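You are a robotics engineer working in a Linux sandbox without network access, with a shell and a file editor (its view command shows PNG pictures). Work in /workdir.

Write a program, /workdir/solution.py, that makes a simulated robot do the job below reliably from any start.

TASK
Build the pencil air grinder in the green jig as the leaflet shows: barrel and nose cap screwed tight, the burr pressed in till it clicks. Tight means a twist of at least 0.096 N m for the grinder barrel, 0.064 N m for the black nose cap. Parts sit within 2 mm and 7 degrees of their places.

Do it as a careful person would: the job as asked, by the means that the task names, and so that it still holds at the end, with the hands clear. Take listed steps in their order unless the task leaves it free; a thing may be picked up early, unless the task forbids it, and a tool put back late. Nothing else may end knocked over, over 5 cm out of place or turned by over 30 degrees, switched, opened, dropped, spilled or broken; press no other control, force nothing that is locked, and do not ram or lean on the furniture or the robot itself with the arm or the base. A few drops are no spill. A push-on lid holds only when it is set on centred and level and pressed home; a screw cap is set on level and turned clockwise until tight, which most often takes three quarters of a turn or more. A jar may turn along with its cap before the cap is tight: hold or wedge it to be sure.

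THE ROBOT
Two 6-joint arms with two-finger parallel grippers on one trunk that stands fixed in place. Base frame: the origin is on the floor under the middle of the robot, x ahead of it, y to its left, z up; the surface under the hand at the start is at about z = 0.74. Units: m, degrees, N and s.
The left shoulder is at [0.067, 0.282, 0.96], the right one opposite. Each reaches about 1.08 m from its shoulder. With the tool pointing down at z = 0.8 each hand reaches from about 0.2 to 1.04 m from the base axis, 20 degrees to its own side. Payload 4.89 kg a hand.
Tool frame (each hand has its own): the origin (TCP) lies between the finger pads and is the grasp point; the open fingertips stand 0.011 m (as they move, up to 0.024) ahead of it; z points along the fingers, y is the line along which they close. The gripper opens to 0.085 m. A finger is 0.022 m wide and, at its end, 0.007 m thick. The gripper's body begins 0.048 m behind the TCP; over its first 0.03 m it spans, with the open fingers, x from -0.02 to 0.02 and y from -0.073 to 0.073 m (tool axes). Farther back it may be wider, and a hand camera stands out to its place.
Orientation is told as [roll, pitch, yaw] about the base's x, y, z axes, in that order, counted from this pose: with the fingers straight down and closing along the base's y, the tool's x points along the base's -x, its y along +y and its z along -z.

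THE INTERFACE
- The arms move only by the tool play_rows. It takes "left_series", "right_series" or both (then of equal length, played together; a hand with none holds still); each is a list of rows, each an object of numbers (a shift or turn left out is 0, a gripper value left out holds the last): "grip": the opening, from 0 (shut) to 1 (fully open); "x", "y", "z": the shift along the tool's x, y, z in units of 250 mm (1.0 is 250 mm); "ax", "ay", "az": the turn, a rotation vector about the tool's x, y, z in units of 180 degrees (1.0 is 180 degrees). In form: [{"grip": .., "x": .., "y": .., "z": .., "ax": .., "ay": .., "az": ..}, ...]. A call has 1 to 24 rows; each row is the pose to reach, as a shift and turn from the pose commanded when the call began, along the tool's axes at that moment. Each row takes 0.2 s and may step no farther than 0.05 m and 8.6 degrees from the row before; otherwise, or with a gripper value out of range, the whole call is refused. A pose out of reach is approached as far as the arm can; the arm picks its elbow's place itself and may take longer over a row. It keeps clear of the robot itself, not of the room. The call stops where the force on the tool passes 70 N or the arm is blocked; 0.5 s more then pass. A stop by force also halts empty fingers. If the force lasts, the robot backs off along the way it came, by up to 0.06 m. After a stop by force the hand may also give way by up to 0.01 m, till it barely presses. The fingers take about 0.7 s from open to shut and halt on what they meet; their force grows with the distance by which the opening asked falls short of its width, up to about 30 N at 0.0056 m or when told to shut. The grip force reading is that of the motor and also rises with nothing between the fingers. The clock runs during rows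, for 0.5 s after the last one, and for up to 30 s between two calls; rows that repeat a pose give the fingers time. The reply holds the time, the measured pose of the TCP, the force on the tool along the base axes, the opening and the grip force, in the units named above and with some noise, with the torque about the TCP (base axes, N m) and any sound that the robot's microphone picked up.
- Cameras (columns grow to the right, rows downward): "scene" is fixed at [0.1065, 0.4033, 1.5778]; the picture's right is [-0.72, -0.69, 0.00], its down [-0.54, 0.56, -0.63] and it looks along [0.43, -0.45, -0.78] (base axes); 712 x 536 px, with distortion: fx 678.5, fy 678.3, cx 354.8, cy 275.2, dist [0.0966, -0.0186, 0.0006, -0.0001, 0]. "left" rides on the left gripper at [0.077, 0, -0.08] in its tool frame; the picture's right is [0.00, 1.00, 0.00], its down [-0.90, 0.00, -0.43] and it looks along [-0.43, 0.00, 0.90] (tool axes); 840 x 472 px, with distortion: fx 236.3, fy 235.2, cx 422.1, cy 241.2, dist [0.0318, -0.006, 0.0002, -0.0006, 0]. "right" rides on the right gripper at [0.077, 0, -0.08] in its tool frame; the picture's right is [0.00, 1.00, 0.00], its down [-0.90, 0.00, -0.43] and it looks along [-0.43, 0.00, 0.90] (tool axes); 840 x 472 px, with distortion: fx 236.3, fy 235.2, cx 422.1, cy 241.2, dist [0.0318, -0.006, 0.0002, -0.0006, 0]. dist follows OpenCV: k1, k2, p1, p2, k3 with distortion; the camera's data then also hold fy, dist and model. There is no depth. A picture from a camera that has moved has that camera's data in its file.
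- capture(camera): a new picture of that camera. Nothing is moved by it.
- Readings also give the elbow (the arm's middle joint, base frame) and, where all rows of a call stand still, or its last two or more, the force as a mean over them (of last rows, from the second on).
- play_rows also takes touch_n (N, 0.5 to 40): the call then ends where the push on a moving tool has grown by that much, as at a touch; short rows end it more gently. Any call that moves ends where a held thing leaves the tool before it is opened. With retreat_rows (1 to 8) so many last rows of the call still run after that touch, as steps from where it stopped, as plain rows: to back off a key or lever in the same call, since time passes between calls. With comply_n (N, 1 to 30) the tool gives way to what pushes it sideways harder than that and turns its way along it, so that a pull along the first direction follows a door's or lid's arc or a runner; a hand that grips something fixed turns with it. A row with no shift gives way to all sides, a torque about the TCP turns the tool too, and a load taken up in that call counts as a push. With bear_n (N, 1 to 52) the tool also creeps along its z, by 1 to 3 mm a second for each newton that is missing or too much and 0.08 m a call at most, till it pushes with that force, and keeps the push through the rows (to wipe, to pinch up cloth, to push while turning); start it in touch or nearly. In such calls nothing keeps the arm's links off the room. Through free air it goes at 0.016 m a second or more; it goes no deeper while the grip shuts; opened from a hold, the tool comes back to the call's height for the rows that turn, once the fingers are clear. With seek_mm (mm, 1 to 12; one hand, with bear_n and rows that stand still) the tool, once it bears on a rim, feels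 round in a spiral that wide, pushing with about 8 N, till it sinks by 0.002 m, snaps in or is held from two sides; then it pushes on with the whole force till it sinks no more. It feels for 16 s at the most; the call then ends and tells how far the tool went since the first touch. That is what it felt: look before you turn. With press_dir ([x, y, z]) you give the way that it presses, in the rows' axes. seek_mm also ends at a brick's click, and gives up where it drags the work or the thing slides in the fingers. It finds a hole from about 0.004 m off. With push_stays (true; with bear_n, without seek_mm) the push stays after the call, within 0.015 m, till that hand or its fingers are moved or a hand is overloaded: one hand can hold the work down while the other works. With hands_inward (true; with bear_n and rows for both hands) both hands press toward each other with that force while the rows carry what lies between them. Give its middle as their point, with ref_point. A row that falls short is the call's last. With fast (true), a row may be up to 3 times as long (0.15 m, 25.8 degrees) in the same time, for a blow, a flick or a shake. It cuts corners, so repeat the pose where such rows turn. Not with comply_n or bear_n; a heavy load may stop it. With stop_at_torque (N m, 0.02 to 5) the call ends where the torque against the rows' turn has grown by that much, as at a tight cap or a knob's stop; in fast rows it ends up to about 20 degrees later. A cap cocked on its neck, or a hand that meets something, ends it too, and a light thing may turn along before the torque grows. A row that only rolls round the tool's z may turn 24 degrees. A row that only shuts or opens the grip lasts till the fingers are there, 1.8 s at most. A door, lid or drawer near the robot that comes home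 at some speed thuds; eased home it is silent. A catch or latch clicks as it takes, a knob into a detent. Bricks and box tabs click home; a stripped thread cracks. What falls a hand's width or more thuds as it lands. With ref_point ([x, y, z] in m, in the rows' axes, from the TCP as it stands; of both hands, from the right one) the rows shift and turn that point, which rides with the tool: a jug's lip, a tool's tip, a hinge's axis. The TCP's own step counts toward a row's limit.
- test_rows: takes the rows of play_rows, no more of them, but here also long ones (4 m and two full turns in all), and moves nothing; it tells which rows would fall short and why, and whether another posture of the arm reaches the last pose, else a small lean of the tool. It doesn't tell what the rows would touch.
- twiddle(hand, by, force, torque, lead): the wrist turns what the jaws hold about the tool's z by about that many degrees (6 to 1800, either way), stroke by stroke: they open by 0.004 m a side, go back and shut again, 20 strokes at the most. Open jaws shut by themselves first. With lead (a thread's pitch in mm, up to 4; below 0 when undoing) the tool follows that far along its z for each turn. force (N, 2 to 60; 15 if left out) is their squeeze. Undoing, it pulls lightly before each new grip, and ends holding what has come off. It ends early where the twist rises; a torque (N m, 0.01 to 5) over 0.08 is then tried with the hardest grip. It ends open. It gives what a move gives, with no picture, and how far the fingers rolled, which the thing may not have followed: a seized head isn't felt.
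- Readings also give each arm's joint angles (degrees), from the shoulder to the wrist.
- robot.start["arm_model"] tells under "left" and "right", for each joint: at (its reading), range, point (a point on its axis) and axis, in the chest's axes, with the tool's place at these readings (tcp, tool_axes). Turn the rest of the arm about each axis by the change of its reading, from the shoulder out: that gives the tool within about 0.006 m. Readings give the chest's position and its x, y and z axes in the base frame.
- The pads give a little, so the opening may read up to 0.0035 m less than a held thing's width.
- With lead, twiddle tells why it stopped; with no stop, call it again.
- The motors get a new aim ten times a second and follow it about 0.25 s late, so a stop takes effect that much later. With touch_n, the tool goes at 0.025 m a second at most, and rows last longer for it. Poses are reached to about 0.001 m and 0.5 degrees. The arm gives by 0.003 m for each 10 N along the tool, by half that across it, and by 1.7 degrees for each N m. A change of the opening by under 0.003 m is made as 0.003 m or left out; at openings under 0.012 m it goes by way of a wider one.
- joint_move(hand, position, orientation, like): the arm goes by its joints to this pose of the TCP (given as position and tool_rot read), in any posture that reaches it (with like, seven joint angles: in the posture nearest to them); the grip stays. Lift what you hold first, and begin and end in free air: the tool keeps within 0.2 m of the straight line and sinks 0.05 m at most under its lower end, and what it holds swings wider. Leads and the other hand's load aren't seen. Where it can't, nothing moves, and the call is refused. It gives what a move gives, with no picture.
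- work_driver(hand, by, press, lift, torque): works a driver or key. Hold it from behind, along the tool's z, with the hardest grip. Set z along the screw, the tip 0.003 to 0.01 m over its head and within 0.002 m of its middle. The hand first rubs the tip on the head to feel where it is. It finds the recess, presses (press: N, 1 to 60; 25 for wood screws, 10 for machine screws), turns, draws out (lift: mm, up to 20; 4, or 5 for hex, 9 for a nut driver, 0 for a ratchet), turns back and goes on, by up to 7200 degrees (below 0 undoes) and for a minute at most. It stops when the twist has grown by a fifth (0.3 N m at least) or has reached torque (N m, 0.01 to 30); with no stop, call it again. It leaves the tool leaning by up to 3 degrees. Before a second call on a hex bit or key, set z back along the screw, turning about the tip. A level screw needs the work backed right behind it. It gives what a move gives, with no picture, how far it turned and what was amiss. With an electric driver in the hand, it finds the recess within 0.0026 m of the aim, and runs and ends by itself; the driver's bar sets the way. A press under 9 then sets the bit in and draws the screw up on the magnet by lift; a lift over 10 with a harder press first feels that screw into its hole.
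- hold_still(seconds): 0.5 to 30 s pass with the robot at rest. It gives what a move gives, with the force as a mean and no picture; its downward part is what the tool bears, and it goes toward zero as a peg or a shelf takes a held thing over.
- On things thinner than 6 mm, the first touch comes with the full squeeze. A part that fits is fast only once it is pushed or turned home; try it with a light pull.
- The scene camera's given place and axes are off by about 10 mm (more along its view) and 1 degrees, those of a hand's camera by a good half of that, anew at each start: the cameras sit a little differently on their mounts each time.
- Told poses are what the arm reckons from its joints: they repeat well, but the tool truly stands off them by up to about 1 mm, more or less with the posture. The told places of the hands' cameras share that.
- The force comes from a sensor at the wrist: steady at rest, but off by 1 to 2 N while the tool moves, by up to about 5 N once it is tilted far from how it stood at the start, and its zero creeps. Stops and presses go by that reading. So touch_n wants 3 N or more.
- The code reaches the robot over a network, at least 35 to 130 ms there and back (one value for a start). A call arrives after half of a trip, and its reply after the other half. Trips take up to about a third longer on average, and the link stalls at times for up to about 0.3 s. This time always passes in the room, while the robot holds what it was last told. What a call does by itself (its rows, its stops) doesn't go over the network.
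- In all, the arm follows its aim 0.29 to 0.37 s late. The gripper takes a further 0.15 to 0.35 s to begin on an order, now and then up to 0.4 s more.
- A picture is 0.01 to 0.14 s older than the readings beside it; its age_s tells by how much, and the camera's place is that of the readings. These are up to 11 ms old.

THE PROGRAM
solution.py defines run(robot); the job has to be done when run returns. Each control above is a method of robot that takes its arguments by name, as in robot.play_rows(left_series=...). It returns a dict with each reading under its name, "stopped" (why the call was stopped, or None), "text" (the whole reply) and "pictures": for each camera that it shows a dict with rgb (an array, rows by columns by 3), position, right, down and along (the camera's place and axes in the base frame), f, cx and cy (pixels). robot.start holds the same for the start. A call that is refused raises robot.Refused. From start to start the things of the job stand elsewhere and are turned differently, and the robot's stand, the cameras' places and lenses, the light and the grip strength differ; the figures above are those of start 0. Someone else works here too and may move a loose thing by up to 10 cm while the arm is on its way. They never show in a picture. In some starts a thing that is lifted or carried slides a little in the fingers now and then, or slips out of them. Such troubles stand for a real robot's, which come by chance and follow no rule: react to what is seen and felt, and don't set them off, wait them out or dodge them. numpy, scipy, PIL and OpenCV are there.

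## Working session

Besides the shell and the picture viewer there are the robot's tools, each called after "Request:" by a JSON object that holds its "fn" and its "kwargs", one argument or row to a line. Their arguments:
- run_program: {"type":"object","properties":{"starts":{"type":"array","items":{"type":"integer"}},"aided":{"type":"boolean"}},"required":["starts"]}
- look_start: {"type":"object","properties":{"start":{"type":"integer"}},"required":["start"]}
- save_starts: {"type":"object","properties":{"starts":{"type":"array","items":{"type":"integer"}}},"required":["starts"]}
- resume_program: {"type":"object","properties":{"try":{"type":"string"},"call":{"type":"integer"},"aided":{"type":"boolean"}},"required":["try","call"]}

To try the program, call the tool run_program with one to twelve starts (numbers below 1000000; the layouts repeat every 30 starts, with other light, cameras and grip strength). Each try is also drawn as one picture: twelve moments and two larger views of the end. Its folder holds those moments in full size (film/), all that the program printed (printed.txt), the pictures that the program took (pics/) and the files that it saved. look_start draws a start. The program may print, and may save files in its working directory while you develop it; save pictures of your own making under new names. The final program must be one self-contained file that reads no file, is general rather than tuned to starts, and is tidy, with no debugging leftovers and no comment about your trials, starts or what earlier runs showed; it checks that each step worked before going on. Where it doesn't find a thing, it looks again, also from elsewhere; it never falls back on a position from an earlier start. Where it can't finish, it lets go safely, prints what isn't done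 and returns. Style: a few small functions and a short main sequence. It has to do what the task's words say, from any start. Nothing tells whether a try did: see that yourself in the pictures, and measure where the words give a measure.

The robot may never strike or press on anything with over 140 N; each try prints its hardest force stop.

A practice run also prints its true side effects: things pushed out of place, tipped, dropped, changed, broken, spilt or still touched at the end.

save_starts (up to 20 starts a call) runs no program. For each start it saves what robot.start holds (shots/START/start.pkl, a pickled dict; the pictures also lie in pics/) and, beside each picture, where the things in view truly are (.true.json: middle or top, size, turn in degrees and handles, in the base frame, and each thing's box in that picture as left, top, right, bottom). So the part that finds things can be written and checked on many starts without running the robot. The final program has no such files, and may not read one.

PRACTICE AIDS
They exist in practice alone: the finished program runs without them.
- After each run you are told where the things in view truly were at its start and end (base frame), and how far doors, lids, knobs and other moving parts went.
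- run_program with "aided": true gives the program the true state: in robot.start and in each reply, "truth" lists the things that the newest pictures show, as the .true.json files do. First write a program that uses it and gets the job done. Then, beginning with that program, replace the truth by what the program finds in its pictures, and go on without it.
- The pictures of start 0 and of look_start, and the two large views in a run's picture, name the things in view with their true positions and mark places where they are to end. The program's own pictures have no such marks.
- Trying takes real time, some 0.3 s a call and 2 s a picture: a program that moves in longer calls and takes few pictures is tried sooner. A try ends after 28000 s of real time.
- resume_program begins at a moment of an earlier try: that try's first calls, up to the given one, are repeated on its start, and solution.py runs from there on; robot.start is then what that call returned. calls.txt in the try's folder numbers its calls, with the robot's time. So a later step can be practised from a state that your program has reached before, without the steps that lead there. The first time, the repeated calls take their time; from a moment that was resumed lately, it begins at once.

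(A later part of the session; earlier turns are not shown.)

View /workdir/pics/a.png

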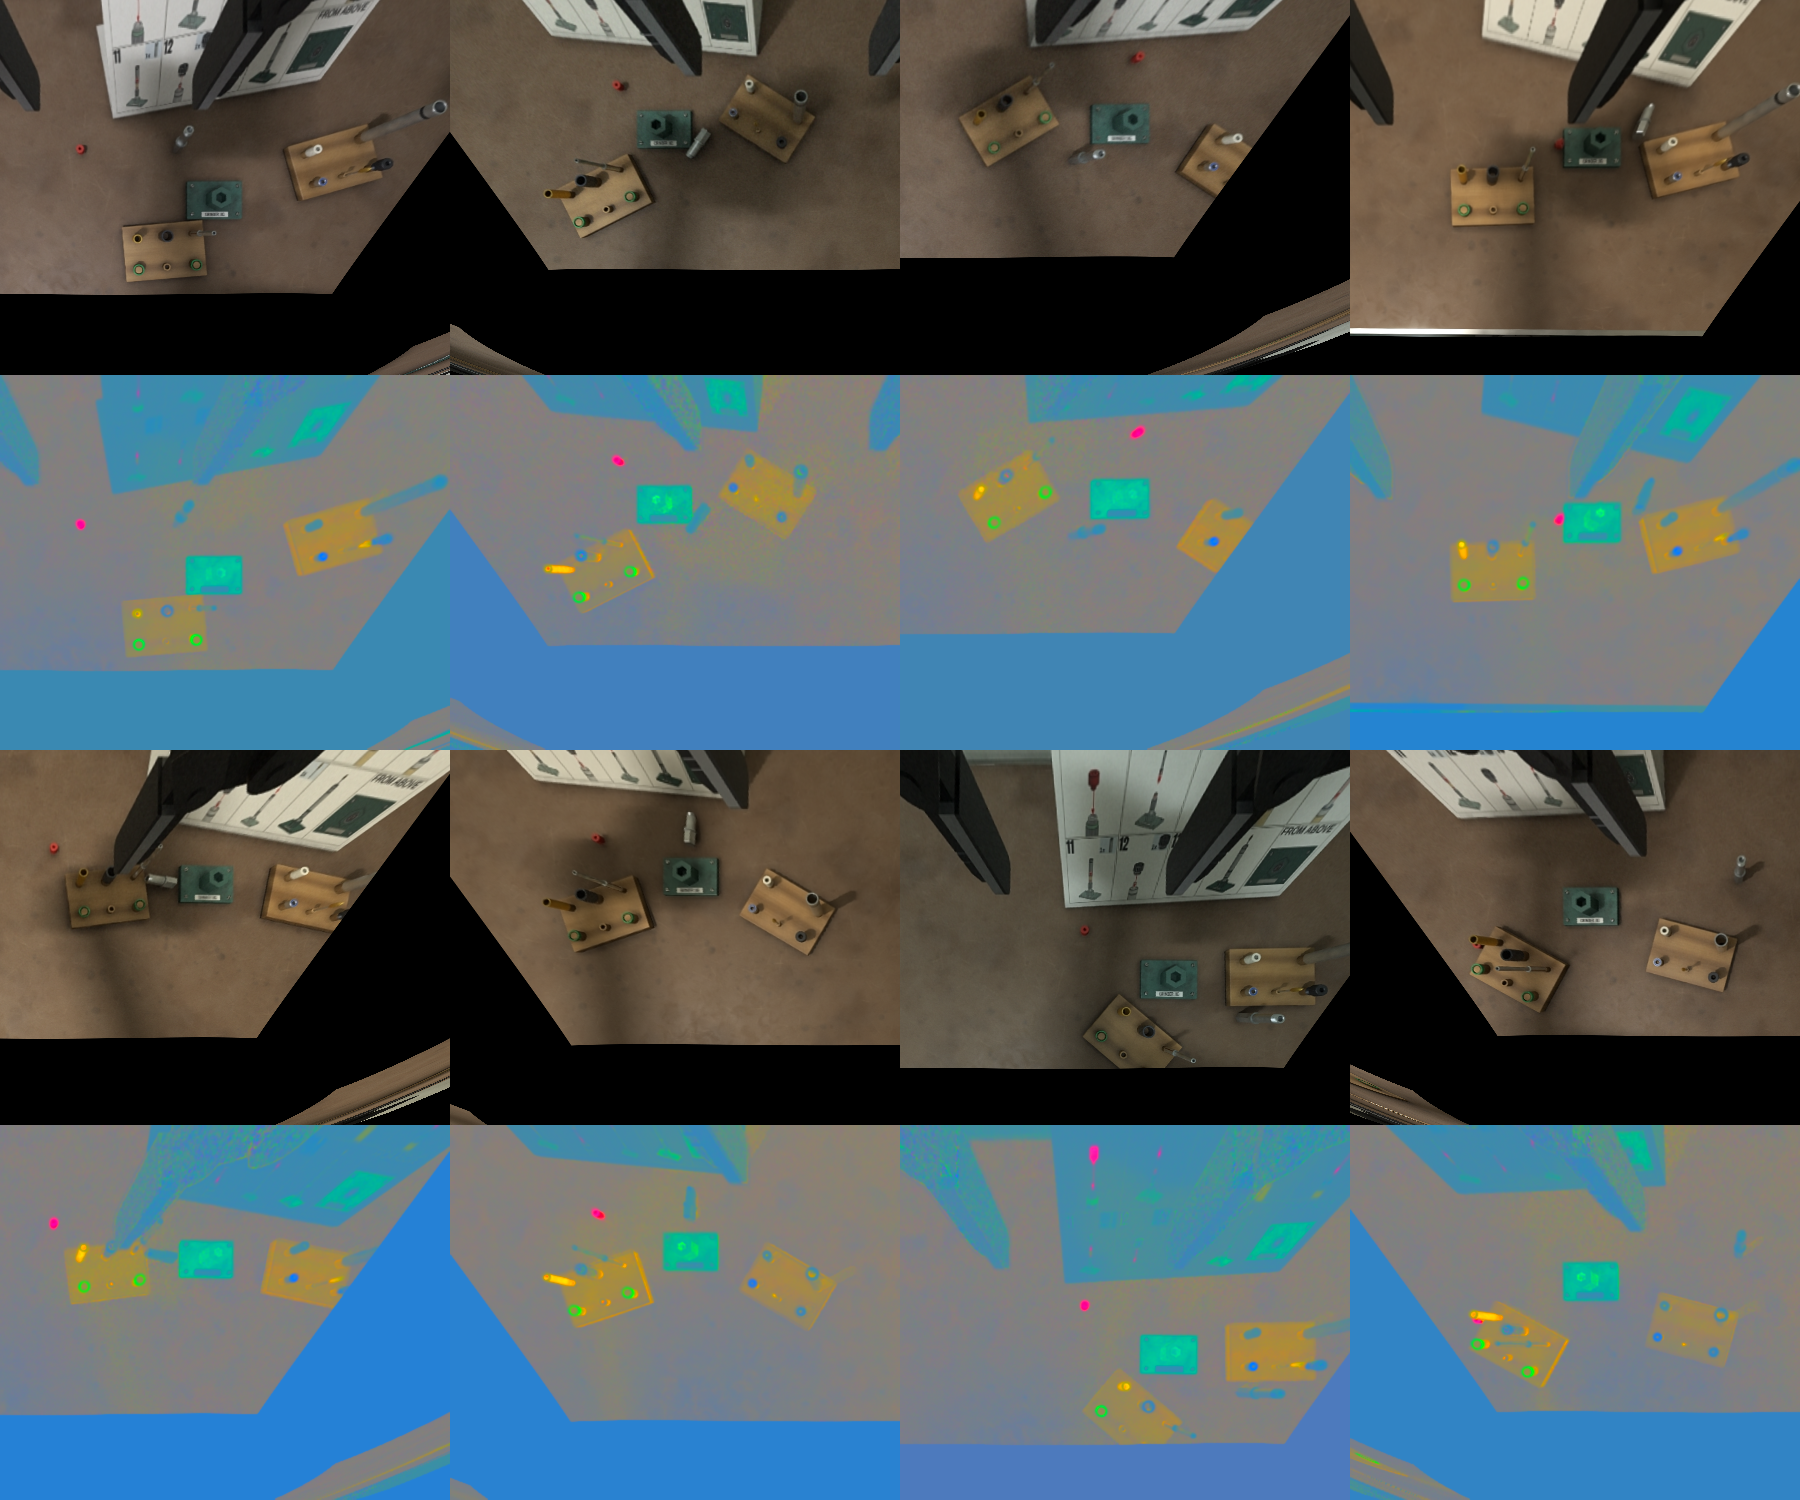

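```bash
mkdir -p /workdir/src; cd /workdir; cat > src/a_head.py <<'E'
"""Builds the pencil air grinder in the green jig, part by part, as the leaflet shows.

Lengths are in mm and angles in degrees; poses are 4 x 4 matrices. A part's frame has its origin in
the middle of its foot and z up its axis. A hand's frame has its origin between the shut fingertips,
z up the fingers and y along the line of closing.
"""
from dataclasses import dataclass

import cv2
import numpy as np
from scipy import ndimage
from scipy.spatial.transform import Rotation

E
cat > src/b_geom.py <<'E'

# ---------------------------------------------------------------- geometry

inv, norm = np.linalg.inv, np.linalg.norm
UP = np.array([0.0, 0.0, 1.0])


def frame(place=(0, 0, 0), turn=(0, 0, 0)):
    pose = np.eye(4)
    pose[:3, :3] = Rotation.from_rotvec(np.array(turn, float), degrees=True).as_matrix()
    pose[:3, 3] = place
    return pose


def shift(x=0.0, y=0.0, z=0.0):
    return frame((x, y, z))


def yawed(angle):
    return frame(turn=(0, 0, angle))


def pitched(angle):
    return frame(turn=(0, angle, 0))


def apply(pose, points):
    return np.asarray(points) @ pose[:3, :3].T + pose[:3, 3]


def turn_of(pose):
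    return Rotation.from_matrix(pose[:3, :3]).as_rotvec(degrees=True)


def yaw_of(pose):
    return np.degrees(np.arctan2(-pose[0, 1], pose[1, 1]))


def tilt_of(pose):
    return np.degrees(np.arccos(np.clip(pose[2, 2], -1, 1)))


def wrapped(angle, period=360):
    return (angle + period / 2) % period - period / 2


def at_height(pose, z):
    return shift(z=z - pose[2, 3]) @ pose


def between(start, goal, step):
    """Poses on the straight way from start to goal, at most `step` and 8 degrees apart."""
    way, turn = goal[:3, 3] - start[:3, 3], turn_of(inv(start) @ goal)
    count = int(max(1, np.ceil(norm(way) / step), np.ceil(norm(turn) / 8)))
    return [frame(way * k) @ start @ frame(turn=turn * k) for k in np.linspace(0, 1, count + 1)[1:]]


def circle(radius, z, x=0.0, y=0.0):
    """Edge samples, each a point and its tangent, round a level circle."""
    angle = np.linspace(0, 2 * np.pi, int(12 + 3 * radius), endpoint=False)
    cos, sin = np.cos(angle), np.sin(angle)
    return np.c_[x + radius * cos, y + radius * sin, z + 0 * cos, -sin, cos, 0 * cos]


def line(start, end, spacing=2.0):
    way = np.subtract(end, start)
    count = max(2, int(norm(way) / spacing))
    along = np.linspace(0, 1, count + 2)[1:-1, None]
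    return np.c_[start + along * way, np.tile(way / norm(way), (count, 1))]


def hexagon(half_width):
    angle = np.radians(np.arange(6) * 60)
    return np.c_[np.cos(angle), np.sin(angle)] * half_width / np.cos(np.pi / 6)


def rectangle(half_x, half_y, x=0.0):
    return np.array([(1, 1), (-1, 1), (-1, -1), (1, -1)]) * (half_x, half_y) + (x, 0)


def prism(corners, foot, top, eye, spacing=2.0):
    """The outline of an upright prism: the foot of each side that faces the eye, else its top."""
    edges = []
    for a, b in zip(corners, np.roll(corners, -1, 0)):
        z = foot if np.dot(eye[:2] - a, (b[1] - a[1], a[0] - b[0])) > 0 else top
        edges.append(line((*a, z), (*b, z), spacing))
    return np.vstack(edges)

E
cat > src/c_parts.py <<'E'

# ---------------------------------------------------------------- the things of the job

JIG_PLATE, JIG_TOP, SOCKET_FLOOR = 8, 30, 8    # heights over the table
BOARD_TOP = 12


@dataclass(eq=False)
class Part:
    name: str
    colour: str
    sections: list       # cylinders from the foot up: (lower end, upper end, radius)
    bores: tuple         # radius of the hole at the foot and at the top
    hold: float          # height of the fingertips over the foot while it is held
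    entry: float         # height of the foot over the socket's floor as it meets the work
    seat: float          # and when it is home
    post: tuple = None   # its board and the place of its foot on that
    twist: float = 0.0   # N m to screw it tight with
    pose: np.ndarray = None

    @property
    def length(self):
        return self.sections[-1][1]

    @property
    def width(self):
        """Its diameter where it is held."""
        return 2 * max(radius for _, top, radius in self.sections if top > self.hold)

    def outline(self, eye):
        """The edges that show from a place given in the part's frame."""
        chamfer = 0.6
        edges = [circle(bore, z) for bore, z, shows in
                 zip(self.bores, (chamfer, self.length - chamfer), (eye[2] < 0, eye[2] > self.length))
                 if bore and shows]
        sections = np.array(self.sections, float)
        sections[:, :2] = sections[:, :2].clip(chamfer, self.length - chamfer)
        bearing, distance = np.arctan2(eye[1], eye[0]), np.hypot(*eye[:2])
        for low, high, radius in sections:
            edges += [circle(radius, low), circle(radius, high)]
            if distance > radius and (high - low) * distance > 2 * norm(eye):
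                for angle in bearing + np.arccos(radius / distance) * np.array([-1, 1]):
                    x, y = radius * np.cos(angle), radius * np.sin(angle)
                    edges.append(line((x, y, low), (x, y, high), 1.5 * norm(eye) / distance))
        edges = np.vstack(edges)
        return edges[~hidden(edges[:, :3], eye, sections)]


def hidden(points, eye, sections):
    """Which points a stack of cylinders hides from the eye."""
    ray = eye - points
    nearest = -(points[:, :2] * ray[:, :2]).sum(1) / ((ray[:, :2] ** 2).sum(1) + 1e-9)
    covered = np.zeros(len(points), bool)
    for low, high, radius in sections:
        enter, leave = np.sort([(z - points[:, 2]) / (ray[:, 2] + 1e-9) for z in (low + 0.01, high - 0.01)], 0)
        closest = points[:, :2] + np.clip(nearest, np.maximum(enter, 0), leave)[:, None] * ray[:, :2]
        covered |= (leave > 0) & (norm(closest, axis=1) < radius - 0.01)
    return covered


def leaflet_parts():
    """The parts in the order of the leaflet."""
    return [
        Part("inlet stem", "grey", [(0, 25, 9.2), (25, 28, 10.5), (28, 64, 7.8)], (0, 4.5), 42, 22, 0),
        Part("first seal", "green", [(0, 4, 10.3)], (8.1, 8.1), 0.4, 64, 28, ("left", (-30, 55, 21))),
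        Part("throttle sleeve", "black", [(0, 20, 10.8)], (8.1, 8.1), 4, 64, 32, ("left", (30, 0, 21))),
        Part("second seal", "green", [(0, 4, 10.3)], (8.1, 8.1), 0.4, 64, 52, ("left", (-30, -55, 21))),
        Part("red end plate", "red", [(0, 4, 4), (4, 14, 7.8)], (0, 2.7), 5, 64, 60),
        Part("rotor", "grey", [(0, 6, 2.3), (6, 33.5, 5.5), (33.5, 76, 3.5)], (0, 1.7), 52, 74, 68,
             ("left", (30, -55, 15))),
        Part("brass liner", "brass", [(0, 28, 7.8)], (5.8, 5.8), 10, 144, 74, ("left", (30, 55, 21))),
        Part("bearing", "grey", [(0, 8, 7.8)], (3.8, 3.8), 1, 144, 102, ("right", (-30, 55, 21))),
        Part("silencer", "white", [(0, 14, 7.8)], (3.8, 3.8), 2, 144, 110, ("right", (30, 55, 21))),
        Part("barrel", "grey", [(0, 73, 10)], (8.1, 8.1), 48, 124, 58, ("right", (30, -55, 21)), 0.15),
        Part("nose cap", "black", [(0, 6, 7.8), (6, 16, 10.3)], (3.8, 3.8), 7, 144, 125,
             ("right", (-30, -55, 21)), 0.1),
        Part("burr", "brass", [(0, 26, 1.5), (26, 37, 3.2), (37, 40, 1.5)], (0, 0), 26, 144, 134,
             ("right", (-30, 0, 12))),
    ]


def jig_outline(eye):
    plate = prism(rectangle(38, 55.5), 0, JIG_PLATE, eye, 3)
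    label = prism(rectangle(5.4, 27, -29.5), JIG_PLATE, JIG_PLATE, eye)
    edges = np.vstack([plate, label])
    edges = edges[~hidden(edges[:, :3], eye, [(JIG_PLATE, JIG_TOP, 22.5)])]
    return np.vstack([edges, prism(hexagon(8.9), JIG_TOP - 1, JIG_TOP - 1, eye, 1)])


def board_outline(eye):
    return prism(rectangle(55, 80), 0, BOARD_TOP, eye, 4)

E
cat > src/d_view.py <<'E'

# ---------------------------------------------------------------- pictures

CAMERA = shift(-77, 0, 104.4) @ pitched(154.5) @ yawed(90)    # in the hand's frame, as built


class View:
    """A hand camera's picture, its colours taken relative to the table's."""

    def __init__(self, picture, hand_pose, mount):
        self.hand_pose, self.mount = hand_pose, mount
        self.focal = np.array([picture["f"], picture.get("fy", picture["f"])])
        self.centre = np.array([picture["cx"], picture["cy"]]) - 0.5
        self.lens = np.array(picture.get("dist", np.zeros(5)), float)
        rgb = cv2.GaussianBlur(np.asarray(picture["rgb"], np.float32), (0, 0), 0.6) + 4
        some = rgb[::4, ::4].reshape(-1, 3)
        some = some[some[:, 1] > 0.5 * np.median(some[:, 1])]
        redness = np.log(some[:, 0] / some[:, 1])
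        brown = some[redness > np.percentile(redness, 75) - 0.08]
        self.rgb = rgb / (np.median(brown / brown[:, 1:2], 0) * np.median(brown[:, 1]))
        red, green, blue = np.moveaxis(self.rgb, 2, 0)
        self.channels = [self.rgb.mean(2), 2.5 * (red - green), 2 * (green - blue)]

    @property
    def pose(self):
        return self.hand_pose @ self.mount

    def eye(self, pose):
        return (inv(pose) @ self.pose)[:3, 3]

    def project(self, points):
        local = apply(inv(self.pose), points)
        x, y = np.moveaxis(local[..., :2] / np.maximum(local[..., 2:], 1e-3), -1, 0)
        k1, k2, p1, p2, k3 = self.lens
        r2 = np.minimum(x * x + y * y, 5)
        gain = 1 + r2 * (k1 + r2 * (k2 + r2 * k3)) + 2 * np.clip(p1 * y + p2 * x, -0.1, 0.1)
        return np.stack([x * gain + p2 * r2, y * gain + p1 * r2], -1) * self.focal + self.centre

    @staticmethod
    def sample(image, pixels):
        return ndimage.map_coordinates(image, [pixels[..., 1], pixels[..., 0]], order=1, mode="nearest")

    def find_edges(self, pose, edges, reach):
        """For each edge sample, the best edge within `reach` pixels: its place, normal and weight."""
        pixels = self.project(apply(pose, edges[:, :3]))
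        along = self.project(apply(pose, edges[:, :3] + 0.1 * edges[:, 3:])) - pixels
        along /= norm(along, axis=1, keepdims=True) + 1e-12
        normal = along[:, ::-1] * (-1, 1)
        offsets = np.arange(-reach - 1.5, reach + 1.6, 0.25)
        across = pixels[:, None] + normal[:, None] * offsets[:, None]
        profile = np.array([self.sample(c, across + 0.6 * along[:, None]) + self.sample(c, across - 0.6 * along[:, None])
                            for c in self.channels])
        slope = norm(ndimage.gaussian_filter1d(profile, 2, axis=2, order=1, mode="nearest"), axis=0)
        slope *= 4 / (profile[0].mean(1, keepdims=True) + 0.4)
        before, here, after = slope[:, 4:-6], slope[:, 5:-5], slope[:, 6:-4]
        merit = here * (here >= before) * (here > after) * np.exp(-0.7 * (offsets[5:-5] / reach) ** 2)
        best = np.arange(len(edges)), merit.argmax(1)
        fine = (before[best] - after[best]) / (2 * (before[best] - 2 * here[best] + after[best]) - 1e-9)
        found = pixels + normal * (offsets[5:-5][best[1]] + 0.25 * fine.clip(-1, 1))[:, None]
        inside = ((pixels > 2) & (pixels < np.array(self.rgb.shape[1::-1]) - 3)).all(1)
        return found, normal, np.clip((merit[best] - 0.02) / 0.06, 0, 1) * inside


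def fit(views, outline, place, spread, reaches=(4, 3, 2, 1.5, 1.5)):
    """Fits an outline to the views' edges. place(values, view) gives its pose; the values start at
    zero and are expected within `spread`. Returns them and the share of the outline that was met."""
    spread = np.array(spread, float)
    values = np.zeros(len(spread))
    for reach in reaches:
        matches = []
        for view in views:
            pose = place(values, view)
            edges = outline(view.eye(pose))
            matches.append((view, edges[:, :3], *view.find_edges(pose, edges, reach)))
        strength = np.concatenate([match[4] for match in matches])

        def misses(trial):
            return np.concatenate([((view.project(apply(place(trial, view), points)) - found) * normal).sum(1)
                                   for view, points, found, normal, _ in matches])

        miss = misses(values)
        slopes = np.array([misses(values + 1e-3 * step) - miss for step in np.diag(spread)]).T / 1e-3
        scale = max(0.35, reach / 4)
        for _ in range(6):
            weighted = slopes.T * strength / (scale ** 2 + miss ** 2) / 4
            change = -np.linalg.solve(weighted @ slopes + np.eye(len(spread)), weighted @ miss + values / spread)
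            values, miss = values + change * spread, miss + slopes @ change
    return values, float(np.mean(strength * (np.abs(miss) < 0.7)))

E
cat > src/e_hand.py <<'E'

# ---------------------------------------------------------------- the hands

TOOL = shift(z=24) @ pitched(180)    # the robot's tool frame in the hand's frame


class Hand:
    def __init__(self, robot, name):
        self.robot, self.name, self.mount = robot, name, CAMERA
        self.read(robot.start)
        self.aim = self.pose

    def read(self, reply):
        self.reply = reply
        turn = Rotation.from_euler("xyz", reply[self.name + "_tool_rot"], degrees=True).as_rotvec(degrees=True)
        self.pose = frame(1000 * np.array(reply[self.name + "_position"]), turn) @ shift(z=-TOOL[2, 3])
        self.width = 1000 * reply[self.name + "_grip_width"]
        self.force = np.array(reply[self.name + "_ft_force"])

    def row(self, pose, opening=None):
        step = inv(self.aim @ TOOL) @ pose @ TOOL
        row = dict(zip(("x", "y", "z", "ax", "ay", "az"), np.r_[step[:3, 3] / 250, turn_of(step) / 180].tolist()))
        return row if opening is None else {**row, "grip": float(np.clip(opening / 85, 0, 1))}

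    def play(self, poses, opening=None, **options):
        """Goes through the poses; False if the robot stopped on the way."""
        for first in range(0, len(poses), 24):
            chunk = poses[first:first + 24]
            rows = [self.row(pose, opening) for pose in chunk]
            self.read(self.robot.play_rows(**{self.name + "_series": rows}, **options))
            self.aim = self.pose if self.reply["stopped"] or "bear_n" in options else chunk[-1]
            if self.reply["stopped"]:
                return False
        return True

    def move(self, *goals, step=45, opening=None, **options):
        poses = [self.aim]
        for goal in goals:
            poses += between(poses[-1], goal, step)
        return self.play(poses[1:] + poses[-1:], opening, **options)

    def settle(self, goal):
        """Corrects the aim until the readings agree with the goal."""
        for _ in range(3):
            error = inv(goal) @ self.pose
            if norm(error[:3, 3] * (1, 1, 0.4)) < 0.35 and norm(turn_of(error)) < 0.35:
                break
            self.aim = self.pose
            self.move(goal)
        self.aim = goal

    def grip(self, opening):
        self.play([self.aim], opening)

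    def look(self):
        picture = self.robot.capture(camera=self.name)["pictures"][self.name]
        axes = Rotation.from_matrix(np.array([picture[key] for key in ("right", "down", "along")]).T)
        pose = frame(turn=axes.as_rotvec(degrees=True)) @ inv(CAMERA)
        pose[:3, 3] = self.pose[:3, 3]
        return View(picture, pose, self.mount)

E
cat > dev/log.py <<'E'

# ---- development wrapper
import pickle as _pk, time as _tm, traceback as _tb
np.set_printoptions(precision=2, suppress=True, linewidth=170)
class _Log:
    def __init__(s, robot):
        s._r, s.start, s.Refused, s.log = robot, robot.start, robot.Refused, [('start', {}, robot.start)]
        s.f = open('trace.txt', 'w'); s.truth = robot.start.get('truth'); s.n = 0
    def __getattr__(s, name):
        def call(**kw):
            try: r = getattr(s._r, name)(**kw)
            except s.Refused as e:
                s.f.write(f'REFUSED {name} {e}\n'); s.log.append((name, kw, None)); raise
            s.log.append((name, kw, r)); s.n += 1
            if r.get('truth'): s.truth = r['truth']
            h = kw.get('hand') or ('left' if 'left_series' in kw else 'right' if 'right_series' in kw else getattr(s, 'h', 'right') if name == 'hold_still' and 'h' in s.__dict__ else None)
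            o = {k: (len(v) if k.endswith('series') else v) for k, v in kw.items()}
            t = ''
            if h and h + '_position' in r:
                s.h = h
                t = f"t{r['time']} {h[0]} {(1000*np.array(r[h+'_position'])).round(1).tolist()} {r[h+'_tool_rot']} F{r[h+'_ft_force']} T{r[h+'_wrist_torque']} w{1000*r[h+'_grip_width']:.1f} g{r[h+'_grasp_force']}"
            ex = [l.replace("the force on the tool changed by as much as was asked; the commanded pose now lies on the row's line, as far along as the tool got", 'touch') for l in r['text'].split('\n') if not l.startswith(('left_', 'right_', 'chest', 'time', 'left joints', 'right joints', 'taken'))]
            s.f.write(f"#{s.n} {'' if name=='play_rows' else name} {' '.join(f'{k[:6]}={v}' for k,v in o.items())} {t} {' | '.join(ex)}\n"); s.f.flush()
            return r
        return call
_run = run
def run(robot):
    global print, LOG
    LOG = r = _Log(robot); t0 = _tm.time()
    import builtins
    def print(*a):
        r.f.write('>> ' + ' '.join(str(x) for x in a) + '\n'); r.f.flush()
    try: _run(r)
    except Exception: print(_tb.format_exc()); builtins.print(_tb.format_exc()[-600:])
    _pk.dump(r.log, open('log.pkl', 'wb')); builtins.print('real', round(_tm.time() - t0), 'cpu', round(_tm.process_time()))
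E
cat > dev/e4.py <<'E'

def calibrate(hand, jig):
    views = []
    for yaw, x, z in [(0, 77, 150), (80, 77, 105), (80, 0, 80), (0, 0, 80), (-80, 0, 80), (-80, 77, 105)]:
        hand.move(frame(jig[:3, 3]) @ yawed(yaw) @ shift(x, 0, z), opening=85); hand.move(hand.aim)
        views.append(hand.look())
    def place(v, view):
        view.mount = CAMERA @ frame(v[:3], v[3:6])
        return jig @ frame((v[6], v[7], 0), (0, 0, v[8]))
    v, q = fit(views, jig_outline, place, [6] * 3 + [0.7] * 3 + [8, 8, 5], (14, 12, 9, 6, 4, 3, 2, 1.5, 1.5))
    jig = place(v, views[0]); hand.mount = views[0].mount
    print('calib', v, q, jig[:3, 3])
    hand.move(jig @ shift(z=100), opening=20)
    hand.move(jig @ shift(z=JIG_TOP + 4)); hand.move(jig @ shift(z=JIG_TOP - 3), step=0.6, touch_n=3)
    dz = hand.pose[2, 3] - JIG_TOP - jig[2, 3]; print('dz', dz)
    hand.mount = shift(z=dz) @ hand.mount; hand.jig = shift(z=dz) @ jig
    hand.move(jig @ shift(z=200), opening=85)

def truth(name, near=None):
    c = [t for t in LOG.truth if name.split()[-1] in t['name']]
    if name.endswith('seal'): c = [t for t in c if t['name'] == 'green seal']
    if near is not None: c.sort(key=lambda t: norm(np.array(t['centre']) * 1000 - near))
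    return c[0] if c else None

def step(hand, part):
    cands = [t for t in LOG.log[0][2]['truth'] if t['name'].endswith(part.name.split()[-1])]
    START = {'stem': [544, 66, 740], 'first': [452, 257, 761], 'sleeve': [532, 241, 761], 'second': [510, 163, 761], 'plate': [653, 56, 740], 'rotor': [561, 194, 755], 'liner': [503, 288, 761], 'bearing': [451, -27, 761], 'silencer': [508, -46, 761], 'barrel': [475, -150, 761], 'cap': [417, -132, 761], 'burr': [435, -79, 752]}
    guess = frame([v for k, v in START.items() if k in part.name][0])
    safe = 748 + max(part.entry, 100) + 25
    top = guess[2, 3] + part.length
    above = at_height(guess @ shift(77), max(845, top + 25))
    hand.move(at_height(hand.aim, safe), at_height(above, safe), above, opening=part.width + 16); hand.move(hand.aim)
    views = [hand.look()]
    v, q = fit(views, part.outline, lambda v, _: guess @ shift(*v), [3, 3]); pose = guess @ shift(*v); print(part.name, 'top', v, q)
    hand.move(at_height(pose, above[2, 3]), at_height(pose, top + 12)); hand.settle(hand.aim)
    views.append(hand.look())
    v, q = fit(views, part.outline, lambda v, _: pose @ shift(*v), [1, 1, 1]); print('both', v, q, truth(part.name, pose[:3, 3]))
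    pose = pose @ shift(*v)
    hand.move(pose @ shift(z=part.hold), step=4, touch_n=5); hand.settle(pose @ shift(z=part.hold))
    hand.grip(0)
    held = inv(hand.pose) @ pose; print('held', held[:3, 3], hand.width); held = shift(held[0, 3], 0, held[2, 3])
    hand.look()
    floor = hand.jig @ shift(z=SOCKET_FLOOR) @ yawed(-21 if 'stem' in part.name else 0)
    goal = lambda z: floor @ shift(z=z) @ inv(held)
    hand.move(hand.aim @ shift(z=12), step=5)
    hand.move(at_height(hand.aim, safe + part.hold), at_height(goal(0), safe + part.hold), goal(part.entry + 5 + 20 * (part.name == 'barrel'))); hand.settle(hand.aim)
    hand.look(); print('carried', truth(part.name, hand.pose[:3, 3]), (hand.pose @ held @ shift(z=part.length / 2))[:3, 3])
    height = lambda: (inv(floor) @ hand.pose @ held)[2, 3]
    ok = hand.move(goal(part.entry - 2.5), step=1, touch_n=4); print('entry', ok, height())
    if ok and part.entry - part.seat > 10: ok = hand.move(goal(part.seat + (8 if part.twist else 3)), step=3, touch_n=4); print('mid', ok, height())
    if ok: ok = hand.move(goal(part.seat - 4), step=1, touch_n=4); print('seat', ok, height())
    if part.twist:
        hand.play([hand.aim] * 5, bear_n=5); print('bear', height())
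        for _ in range(2):
            hand.read(hand.robot.twiddle(hand=hand.name, by=1500, force=20, torque=part.twist, lead=1.5)); hand.aim = hand.pose
            print('twiddle', height()); hand.look(); print(truth(part.name))
    elif height() > part.seat + 1.5 or part.name == 'burr':
        hand.play([hand.aim] * 5, bear_n=20 if part.name == 'burr' else 8, seek_mm=2); print('seek', height())
    hand.grip(part.width + 10)
    hand.move(at_height(hand.aim, safe)); hand.look(); print('placed', truth(part.name, hand.pose[:3, 3]))

def run(robot):
    L, R = Hand(robot, 'left'), Hand(robot, 'right')
    jig = frame((598, 24, 740))
    calibrate(R, jig); R.move(frame((450, -350, 1000)))
    calibrate(L, jig)
    parts = leaflet_parts()
    for p in parts[:7]: step(L, p)
    L.move(frame((450, 400, 1000)))
    for p in parts[7:]: step(R, p)
E
cat src/[a-e]_*.py dev/e4.py dev/log.py > solution.py; python3 -c "
import solution as s; print(s.CAMERA); print(s.inv(s.TOOL)@s.CAMERA)
for p in s.leaflet_parts(): print(p.name, p.width, len(p.outline(s.np.array([0,0,200.]))), len(p.outline(s.np.array([-77,0,150.]))))"
```

```text
[[ -0.     0.9    0.43 -77.  ]
 [  1.     0.     0.     0.  ]
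 [ -0.     0.43  -0.9  104.4 ]
 [  0.     0.     0.     1.  ]]
[[  0.    -0.9   -0.43  77.  ]
 [  1.     0.     0.     0.  ]
 [  0.    -0.43   0.9  -80.4 ]
 [  0.     0.     0.     1.  ]]
inlet stem 15.6 103 174
first seal 20.6 78 97
throttle sleeve 21.6 80 111
second seal 20.6 78 97
red end plate 15.6 55 75
rotor 7.0 67 124
brass liner 15.6 64 96
bearing 15.6 58 78
silencer 15.6 58 80
barrel 20 78 139
nose cap 20.6 65 90
burr 6.4 37 83
```

Request:
{"fn": "run_program", "kwargs": {
  "starts": [0],
  "aided": true
}}

```text
start 0: the program ran to its end; ended at 803 s after 349 calls; force stops 0; side effects: none; picture: runs/007_start0/film.png
truly, at the start (base frame, m): inlet stem middle [0.544, 0.066, 0.772], turned -69.0 degrees; green seal middle [0.452, 0.257, 0.763], turned -58.0 degrees; ribbed throttle sleeve middle [0.532, 0.241, 0.771], turned -58.0 degrees; green seal middle [0.51, 0.163, 0.763], turned -58.0 degrees; red end plate middle [0.653, 0.056, 0.747], turned -12.0 degrees; vaned rotor middle [0.561, 0.194, 0.793], turned -58.0 degrees; brass liner middle [0.503, 0.288, 0.775], turned -58.0 degrees; blue-sealed bearing middle [0.451, -0.027, 0.765], turned -108.0 degrees; white silencer middle [0.508, -0.046, 0.768], turned -108.0 degrees; grinder barrel middle [0.475, -0.15, 0.797], turned -108.0 degrees; black nose cap middle [0.417, -0.132, 0.769], turned -108.0 degrees; golden burr middle [0.435, -0.079, 0.772], turned -108.0 degrees; right parts board middle [0.463, -0.089, 0.752], turned -108.0 degrees; left parts board middle [0.506, 0.225, 0.752], turned -58.0 degrees; leaflet middle [0.854, -0.045, 0.873], turned -86.0 degrees
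truly, at the end (base frame, m): inlet stem middle [0.598, 0.025, 0.788], turned -90.0 degrees; green seal middle [0.453, 0.262, 0.763], turned -62.0 degrees; ribbed throttle sleeve middle [0.598, 0.025, 0.795], turned -67.0 degrees; green seal middle [0.743, -0.008, 0.742], turned -64.0 degrees; red end plate middle [0.613, -0.011, 0.756], turned 174.0 degrees; vaned rotor middle [0.577, -0.044, 0.752], turned 5.0 degrees; brass liner middle [0.581, -0.034, 0.755], turned -12.0 degrees; blue-sealed bearing middle [0.571, -0.056, 0.748], turned -23.0 degrees; white silencer middle [0.598, -0.415, 0.747], turned 16.0 degrees; grinder barrel middle [0.598, 0.025, 0.85], turned -106.0 degrees; black nose cap middle [0.598, 0.025, 0.889], turned -105.0 degrees; right parts board middle [0.463, -0.089, 0.752], turned -108.0 degrees; leaflet middle [0.854, -0.045, 0.873], turned -86.0 degrees; left parts board middle [0.506, 0.229, 0.752], turned -62.0 degrees
real 1191 cpu 5
```

```bash
cd /workdir/runs/007_start0; grep '>>' trace.txt | sed "s/'size[^]]*\], //; s/'foot_top_z'//; s/'name': '[a-z -]*', 'centre'://" | cut -c1-150 | head -60; sed -n '/^#5[0-9] /,/^#108 /p' trace.txt | grep -v '>>' | grep -v capture | head -48 | cut -c1-260
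```

```text
>> calib [ 3.31 -3.32 -5.98 -0.3   1.02  0.32 -0.07  0.78  0.05] 0.7516168883974302 [597.93  24.78 740.  ]
>> dz 0.30014621621296556
>> calib [ 0.69 -2.92  4.81 -0.78  0.78 -0.08 -0.13  0.82  0.04] 0.7845944103612815 [597.87  24.82 740.  ]
>> dz 0.20003655408117993
>> inlet stem top [-0.55  0.13] 0.5682353253856769
>> both [ 0.22 -0.58  1.11] 0.5648388285624661 { [0.544, 0.066, 0.772], 'yaw': -69.0, 'tilt': 0, : [0.74, 0.804]}
>> held [  0.9    1.21 -41.78] 15.5
>> carried { [0.598, 0.025, 0.806], 'yaw': -90.0, 'tilt': 0, : [0.774, 0.838]} [597.62  25.13 807.52]
>> entry True 19.41778699421298
>> mid False 8.917786994212982
>> seek 8.524869232955076
>> placed { [0.598, 0.025, 0.788], 'yaw': -91.0, 'tilt': 0, : [0.756, 0.82]}
>> first seal top [-1.04 -0.43] 0.7564102564102564
>> both [-0.01 -0.26  2.15] 0.7159090909090909 { [0.452, 0.257, 0.763], 'yaw': -58.0, 'tilt': 0, : [0.761, 0.765]}
>> held [-0.19  0.22 -1.85] 0.0
>> carried { [0.51, 0.163, 0.763], 'yaw': -58.0, 'tilt': 0, : [0.761, 0.765]} [597.86  24.56 819.75]
>> entry False 69.55035801733413
>> seek 69.75011213010606
>> placed { [0.51, 0.163, 0.763], 'yaw': -58.0, 'tilt': 0, : [0.761, 0.765]}
>> throttle sleeve top [-1.4 -0.2] 0.9375
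>> both [ 0.04 -0.12  2.99] 0.8384414465104836 { [0.532, 0.241, 0.771], 'yaw': -58.0, 'tilt': 0, : [0.761, 0.781]}
>> held [ 0.29 -0.03 -3.81] 22.4
>> carried { [0.598, 0.025, 0.824], 'yaw': -59.0, 'tilt': 0, : [0.814, 0.834]} [597.1   24.63 827.09]
>> entry True 61.99259818711374
>> mid False 39.692555834020595
>> seek 38.29465082286023
>> placed { [0.598, 0.024, 0.795], 'yaw': -70.0, 'tilt': 0, : [0.785, 0.805]}
>> second seal top [-1.47 -0.38] 0.7564102564102564
>> both [-0.03 -0.14  2.44] 0.8068181818181818 { [0.51, 0.163, 0.763], 'yaw': -58.0, 'tilt': 0, : [0.761, 0.765]}
>> held [-0.64  1.63 -2.66] 5.6
>> carried { [0.614, 0.025, 0.831], 'yaw': 2.0, 'tilt': 90, : [0.819, 0.842]} [597.08  23.91 819.35]
>> entry False 69.94997521479766
>> seek 69.34744592727337
>> placed { [0.743, -0.008, 0.742], 'yaw': -64.0, 'tilt': 180, : [0.74, 0.744]}
>> red end plate top [-0.89 -0.1 ] 1.0
>> both [ 0.11 -0.16  1.91] 0.7518796992481203 { [0.653, 0.056, 0.747], 'yaw': -12.0, 'tilt': 0, : [0.74, 0.754]}
>> held [ 0.76  0.34 -4.99] 15.2
>> carried { [0.598, 0.024, 0.823], 'yaw': -12.0, 'tilt': 2, : [0.815, 0.83]} [597.44  24.12 824.12]
>> entry False 68.11645966366115
>> seek 67.81659210908226
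>> placed { [0.598, 0.025, 0.822], 'yaw': -22.0, 'tilt': 0, : [0.814, 0.829]}
>> rotor top [-0.56  0.28] 0.17744041071169248
>> both [ 0.14 -0.16  0.56] 0.1612820423120296 { [0.56, 0.203, 0.793], 'yaw': -59.0, 'tilt': 0, : [0.755, 0.831]}
>> held [ -0.73  -0.75 -52.53] 6.8999999999999995
>> carried { [0.597, 0.025, 0.867], 'yaw': -68.0, 'tilt': 3, : [0.828, 0.905]} [598.24  25.07 866.67]
>> entry False 80.26793511907337
>> seek 75.3647358448438
>> placed { [0.598, 0.025, 0.861], 'yaw': -66.0, 'tilt': 0, : [0.823, 0.899]}
>> brass liner top [0.54 0.73] 0.296875
>> both [1.15 1.85 2.99] 0.8571428571428571 { [0.506, 0.291, 0.775], 'yaw': -61.0, 'tilt': 0, : [0.761, 0.789]}
>> held [  0.23   0.19 -10.81] 15.5
>> carried { [0.599, 0.025, 0.909], 'yaw': -62.0, 'tilt': 1, : [0.894, 0.923]} [597.83  24.77 911.39]
>> entry True 142.0879391744328
>> mid False 83.48793917443277
>> seek 82.68922583981664
>> placed { [0.598, 0.025, 0.843], 'yaw': -71.0, 'tilt': 0, : [0.829, 0.857]}
>> bearing top [-0.39 -0.24] 1.0
>> both [ 0.01 -0.16  2.39] 0.9124087591240876 { [0.451, -0.027, 0.765], 'yaw': -108.0, 'tilt': 0, : [0.761, 0.769]}
>> held [ 0.65 -0.22 -0.42] 14.9
>> carried { [0.598, 0.025, 0.899], 'yaw': -108.0, 'tilt': 1, : [0.895, 0.903]} [598.05  24.67 901.68]
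#50  left_s=2 t72.0 l [544.0, 65.2, 840.1] [0.3, 0.2, -0.1] F[-0.6, -0.4, 0.3] T[0.06, -0.08, -0.01] w31.7 g0.1 
#51  left_s=2 t73.1 l [543.3, 66.1, 839.9] [-0.1, -0.2, -0.1] F[0.0, -0.2, 0.7] T[0.02, 0.01, 0.0] w31.7 g0.1 
#53  left_s=10 touch_=5 t76.0 l [543.2, 66.1, 806.7] [-0.1, -0.2, -0.1] F[0.3, 1.0, 0.1] T[-0.15, 0.03, 0.0] w31.7 g0.0 
#54  left_s=2 t77.2 l [543.9, 65.4, 806.7] [-0.1, -0.2, -0.1] F[0.1, 0.7, -0.3] T[-0.1, 0.02, 0.0] w31.7 g0.0 
#55  left_s=2 t78.3 l [543.8, 65.3, 807.8] [0.3, 0.2, -0.1] F[0.5, 0.9, 0.5] T[-0.13, 0.06, -0.01] w31.7 g0.1 
#56  left_s=2 t79.5 l [543.7, 65.7, 806.8] [-0.4, 0.2, -0.1] F[0.3, 1.1, 0.2] T[-0.15, 0.05, -0.01] w31.7 g0.0 
#57  left_s=1 t80.8 l [543.0, 64.8, 806.9] [-0.4, 0.2, -0.1] F[0.4, 1.2, 0.1] T[-0.12, 0.07, -0.01] w15.5 g30.1 
#59  left_s=4 t82.5 l [543.4, 65.3, 819.0] [-0.4, 0.2, -0.1] F[0.2, 0.8, -1.1] T[-0.1, 0.05, -0.01] w15.5 g30.7 
#60  left_s=10 t85.2 l [596.7, 25.1, 840.8] [-0.3, 0.1, -20.9] F[0.2, 0.5, 0.3] T[-0.05, 0.03, -0.01] w15.5 g29.9 
#61  left_s=2 t86.3 l [597.4, 24.7, 840.7] [0.1, -0.1, -20.9] F[-0.4, 0.3, 0.0] T[-0.03, -0.05, -0.01] w15.5 g29.6 
#62  left_s=2 t87.5 l [596.8, 25.6, 841.5] [0.1, -0.1, -20.9] F[0.3, 0.7, -0.1] T[-0.09, 0.04, -0.02] w15.5 g29.5 
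#63  left_s=2 t88.6 l [596.9, 25.6, 841.3] [-0.3, 0.1, -20.9] F[0.2, 0.5, -0.6] T[-0.07, 0.04, -0.02] w15.5 g29.3 
#65  left_s=9 touch_=4 t91.3 l [597.5, 25.1, 833.4] [-0.3, 0.1, -20.9] F[0.1, 0.7, -0.7] T[-0.09, 0.0, 0.0] w15.5 g29.5 
#66  left_s=7 touch_=4 t93.1 l [597.1, 25.3, 822.9] [-0.3, 0.1, -20.9] F[0.2, -0.3, 0.5] T[0.04, -0.02, 0.0] w15.5 g29.9 stopped in row 6 (left hand): touch
#67  left_s=5 bear_n=8 seek_m=2 t110.4 l [596.6, 25.6, 822.5] [-0.3, -0.3, -22.0] F[1.0, -2.2, 8.6] T[-0.19, -0.11, 0.06] w15.5 g29.7 the left tool went since the first touch: [-0.0007, 0.0004, -0.0003]
#68  left_s=1 t112.2 l [596.7, 25.6, 822.5] [-0.3, -0.3, -22.0] F[-0.8, 0.5, 0.9] T[-0.07, -0.09, -0.01] w25.7 g0.1 
#69  left_s=3 t113.5 l [595.4, 26.6, 893.4] [-0.1, 0.2, -21.0] F[-0.2, 0.2, 0.0] T[-0.02, -0.03, -0.01] w25.7 g0.1 
#71  left_s=9 t116.6 l [524.0, 256.7, 867.3] [0.2, 0.4, 1.0] F[-0.5, 0.1, 0.6] T[-0.01, -0.08, 0.0] w36.3 g0.1 
#72  left_s=2 t117.7 l [524.0, 256.6, 867.2] [0.2, 0.4, 1.0] F[-0.4, 0.3, 0.5] T[-0.03, -0.06, 0.01] w36.3 g0.1 
#74  left_s=5 t119.6 l [445.6, 255.7, 799.7] [0.2, 0.4, 1.0] F[-0.2, 0.9, 0.7] T[-0.12, -0.04, 0.0] w36.3 g0.2 
#75  left_s=2 t120.7 l [450.8, 256.2, 800.7] [-0.1, 0.1, 0.0] F[-0.6, 1.2, 1.0] T[-0.17, -0.08, -0.01] w36.3 g0.0 
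#76  left_s=2 t121.9 l [450.8, 256.2, 800.7] [0.2, -0.3, 0.0] F[-1.0, 0.8, 0.8] T[-0.12, -0.16, -0.01] w36.3 g0.1 
#77  left_s=2 t123.0 l [451.3, 256.7, 801.1] [-0.1, 0.1, 0.0] F[-0.9, 0.7, 0.7] T[-0.1, -0.12, 0.0] w36.3 g0.0 
#79  left_s=5 touch_=5 t124.9 l [451.8, 256.9, 787.9] [-0.1, 0.1, 0.0] F[0.1, 1.4, 0.2] T[-0.2, 0.01, 0.01] w36.3 g0.1 
#80  left_s=2 t126.0 l [450.8, 255.8, 787.9] [-0.1, 0.1, 0.0] F[0.1, 1.6, 0.0] T[-0.21, 0.0, 0.01] w36.3 g0.1 
#81  left_s=2 t127.2 l [450.3, 256.8, 786.9] [-0.1, 0.1, 0.0] F[0.2, 1.2, 0.3] T[-0.16, 0.02, 0.01] w36.3 g0.0 
#82  left_s=2 t128.3 l [450.8, 255.8, 787.9] [0.2, -0.3, 0.0] F[0.0, 1.3, 0.6] T[-0.19, 0.0, 0.0] w36.3 g0.2 
#83  left_s=1 t130.1 l [451.0, 256.0, 789.0] [0.2, -0.3, 0.0] F[-0.7, 0.3, 3.3] T[-0.02, -0.04, 0.0] w0.0 g20.2 
#85  left_s=4 t131.2 l [450.7, 256.0, 797.9] [0.2, -0.3, 0.0] F[-0.3, 0.4, 0.3] T[-0.05, -0.03, -0.01] w0.0 g24.2 stopped in row 3 (left hand): the held thing left the tool; the commanded pose is now the measured one
#86  left_s=13 t134.6 l [598.1, 24.1, 843.8] [-0.1, -0.1, 0.0] F[-0.7, 0.7, 3.3] T[-0.1, -0.07, 0.0] w0.0 g20.5 
#87  left_s=2 t135.7 l [598.4, 25.3, 843.8] [-0.2, -0.1, 0.0] F[-0.5, -0.5, 3.1] T[-0.02, -0.04, 0.01] w0.0 g24.2 
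#88  left_s=2 t136.8 l [598.6, 24.8, 843.7] [0.1, 0.2, 0.0] F[-0.1, -0.1, 5.1] T[-0.11, 0.04, 0.01] w0.0 g19.8 
#89  left_s=2 t138.0 l [598.0, 24.6, 843.6] [-0.1, -0.1, 0.1] F[0.6, 0.5, 7.4] T[-0.19, 0.01, 0.0] w0.0 g19.5 
#91  left_s=9 touch_=4 t139.4 l [598.1, 24.5, 843.6] [0.0, 0.0, 0.1] F[-0.3, 0.5, 1.9] T[-0.11, -0.07, -0.01] w0.0 g20.3 stopped in row 4 (left hand): touch
#92  left_s=5 bear_n=8 seek_m=2 t156.8 l [598.8, 23.1, 843.8] [0.1, -0.1, 0.3] F[-1.0, 2.2, 9.7] T[-0.12, 0.02, -0.01] w0.0 g19.8 the left tool went since the first touch: [0.0008, -0.0015, 0.0001]
#93  left_s=1 t158.7 l [598.5, 23.2, 843.9] [0.1, -0.1, 0.4] F[0.1, 1.2, 0.4] T[-0.18, 0.02, 0.01] w30.7 g0.1 
#94  left_s=3 t160.0 l [598.1, 23.1, 893.4] [0.1, -0.1, 0.4] F[0.2, 1.5, -0.1] T[-0.21, 0.01, -0.01] w30.7 g0.0 
#96  left_s=8 t162.9 l [608.5, 241.1, 865.2] [0.2, 0.2, -0.2] F[-0.2, 0.5, 0.8] T[-0.06, -0.04, 0.01] w38.0 g0.3 
#97  left_s=2 t164.1 l [608.5, 240.9, 865.2] [0.2, 0.2, -0.2] F[0.1, 0.4, 0.9] T[-0.05, 0.02, 0.01] w38.0 g0.0 
#99  left_s=5 t165.9 l [530.0, 240.5, 813.2] [0.2, 0.3, -0.2] F[-0.7, 0.2, 0.9] T[-0.02, -0.09, 0.0] w38.0 g0.0 
#100  left_s=2 t167.0 l [530.6, 241.5, 817.9] [-0.2, -0.1, -0.2] F[0.0, 0.3, -0.5] T[-0.04, 0.0, -0.01] w38.0 g0.0 
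#101  left_s=2 t168.2 l [530.8, 240.0, 816.9] [-0.1, -0.1, 0.3] F[-0.4, 1.1, 0.3] T[-0.15, -0.05, -0.02] w38.0 g0.1 
#102  left_s=2 t169.3 l [530.9, 241.2, 817.1] [0.2, 0.2, -0.2] F[-0.1, 0.8, 0.8] T[-0.11, -0.02, 0.0] w38.0 g0.0 
#104  left_s=8 touch_=5 t171.8 l [530.7, 241.1, 791.4] [0.2, 0.3, -0.2] F[-0.1, 0.3, 0.6] T[-0.04, -0.01, 0.01] w38.0 g0.0 
#105  left_s=2 t172.9 l [530.6, 241.0, 792.6] [0.2, -0.5, 0.3] F[0.2, 0.7, 1.0] T[-0.08, 0.02, 0.01] w38.0 g0.1 
#106  left_s=2 t174.1 l [530.3, 240.8, 791.8] [-0.2, -0.1, -0.2] F[-0.2, 0.8, 0.2] T[-0.12, -0.04, 0.0] w38.0 g0.1 
#107  left_s=1 t175.8 l [530.3, 240.8, 791.8] [-0.2, -0.1, -0.2] F[-0.2, 0.8, 0.0] T[-0.11, -0.03, 0.0] w22.4 g30.2 
```

View /workdir/runs/007_start0/film.png

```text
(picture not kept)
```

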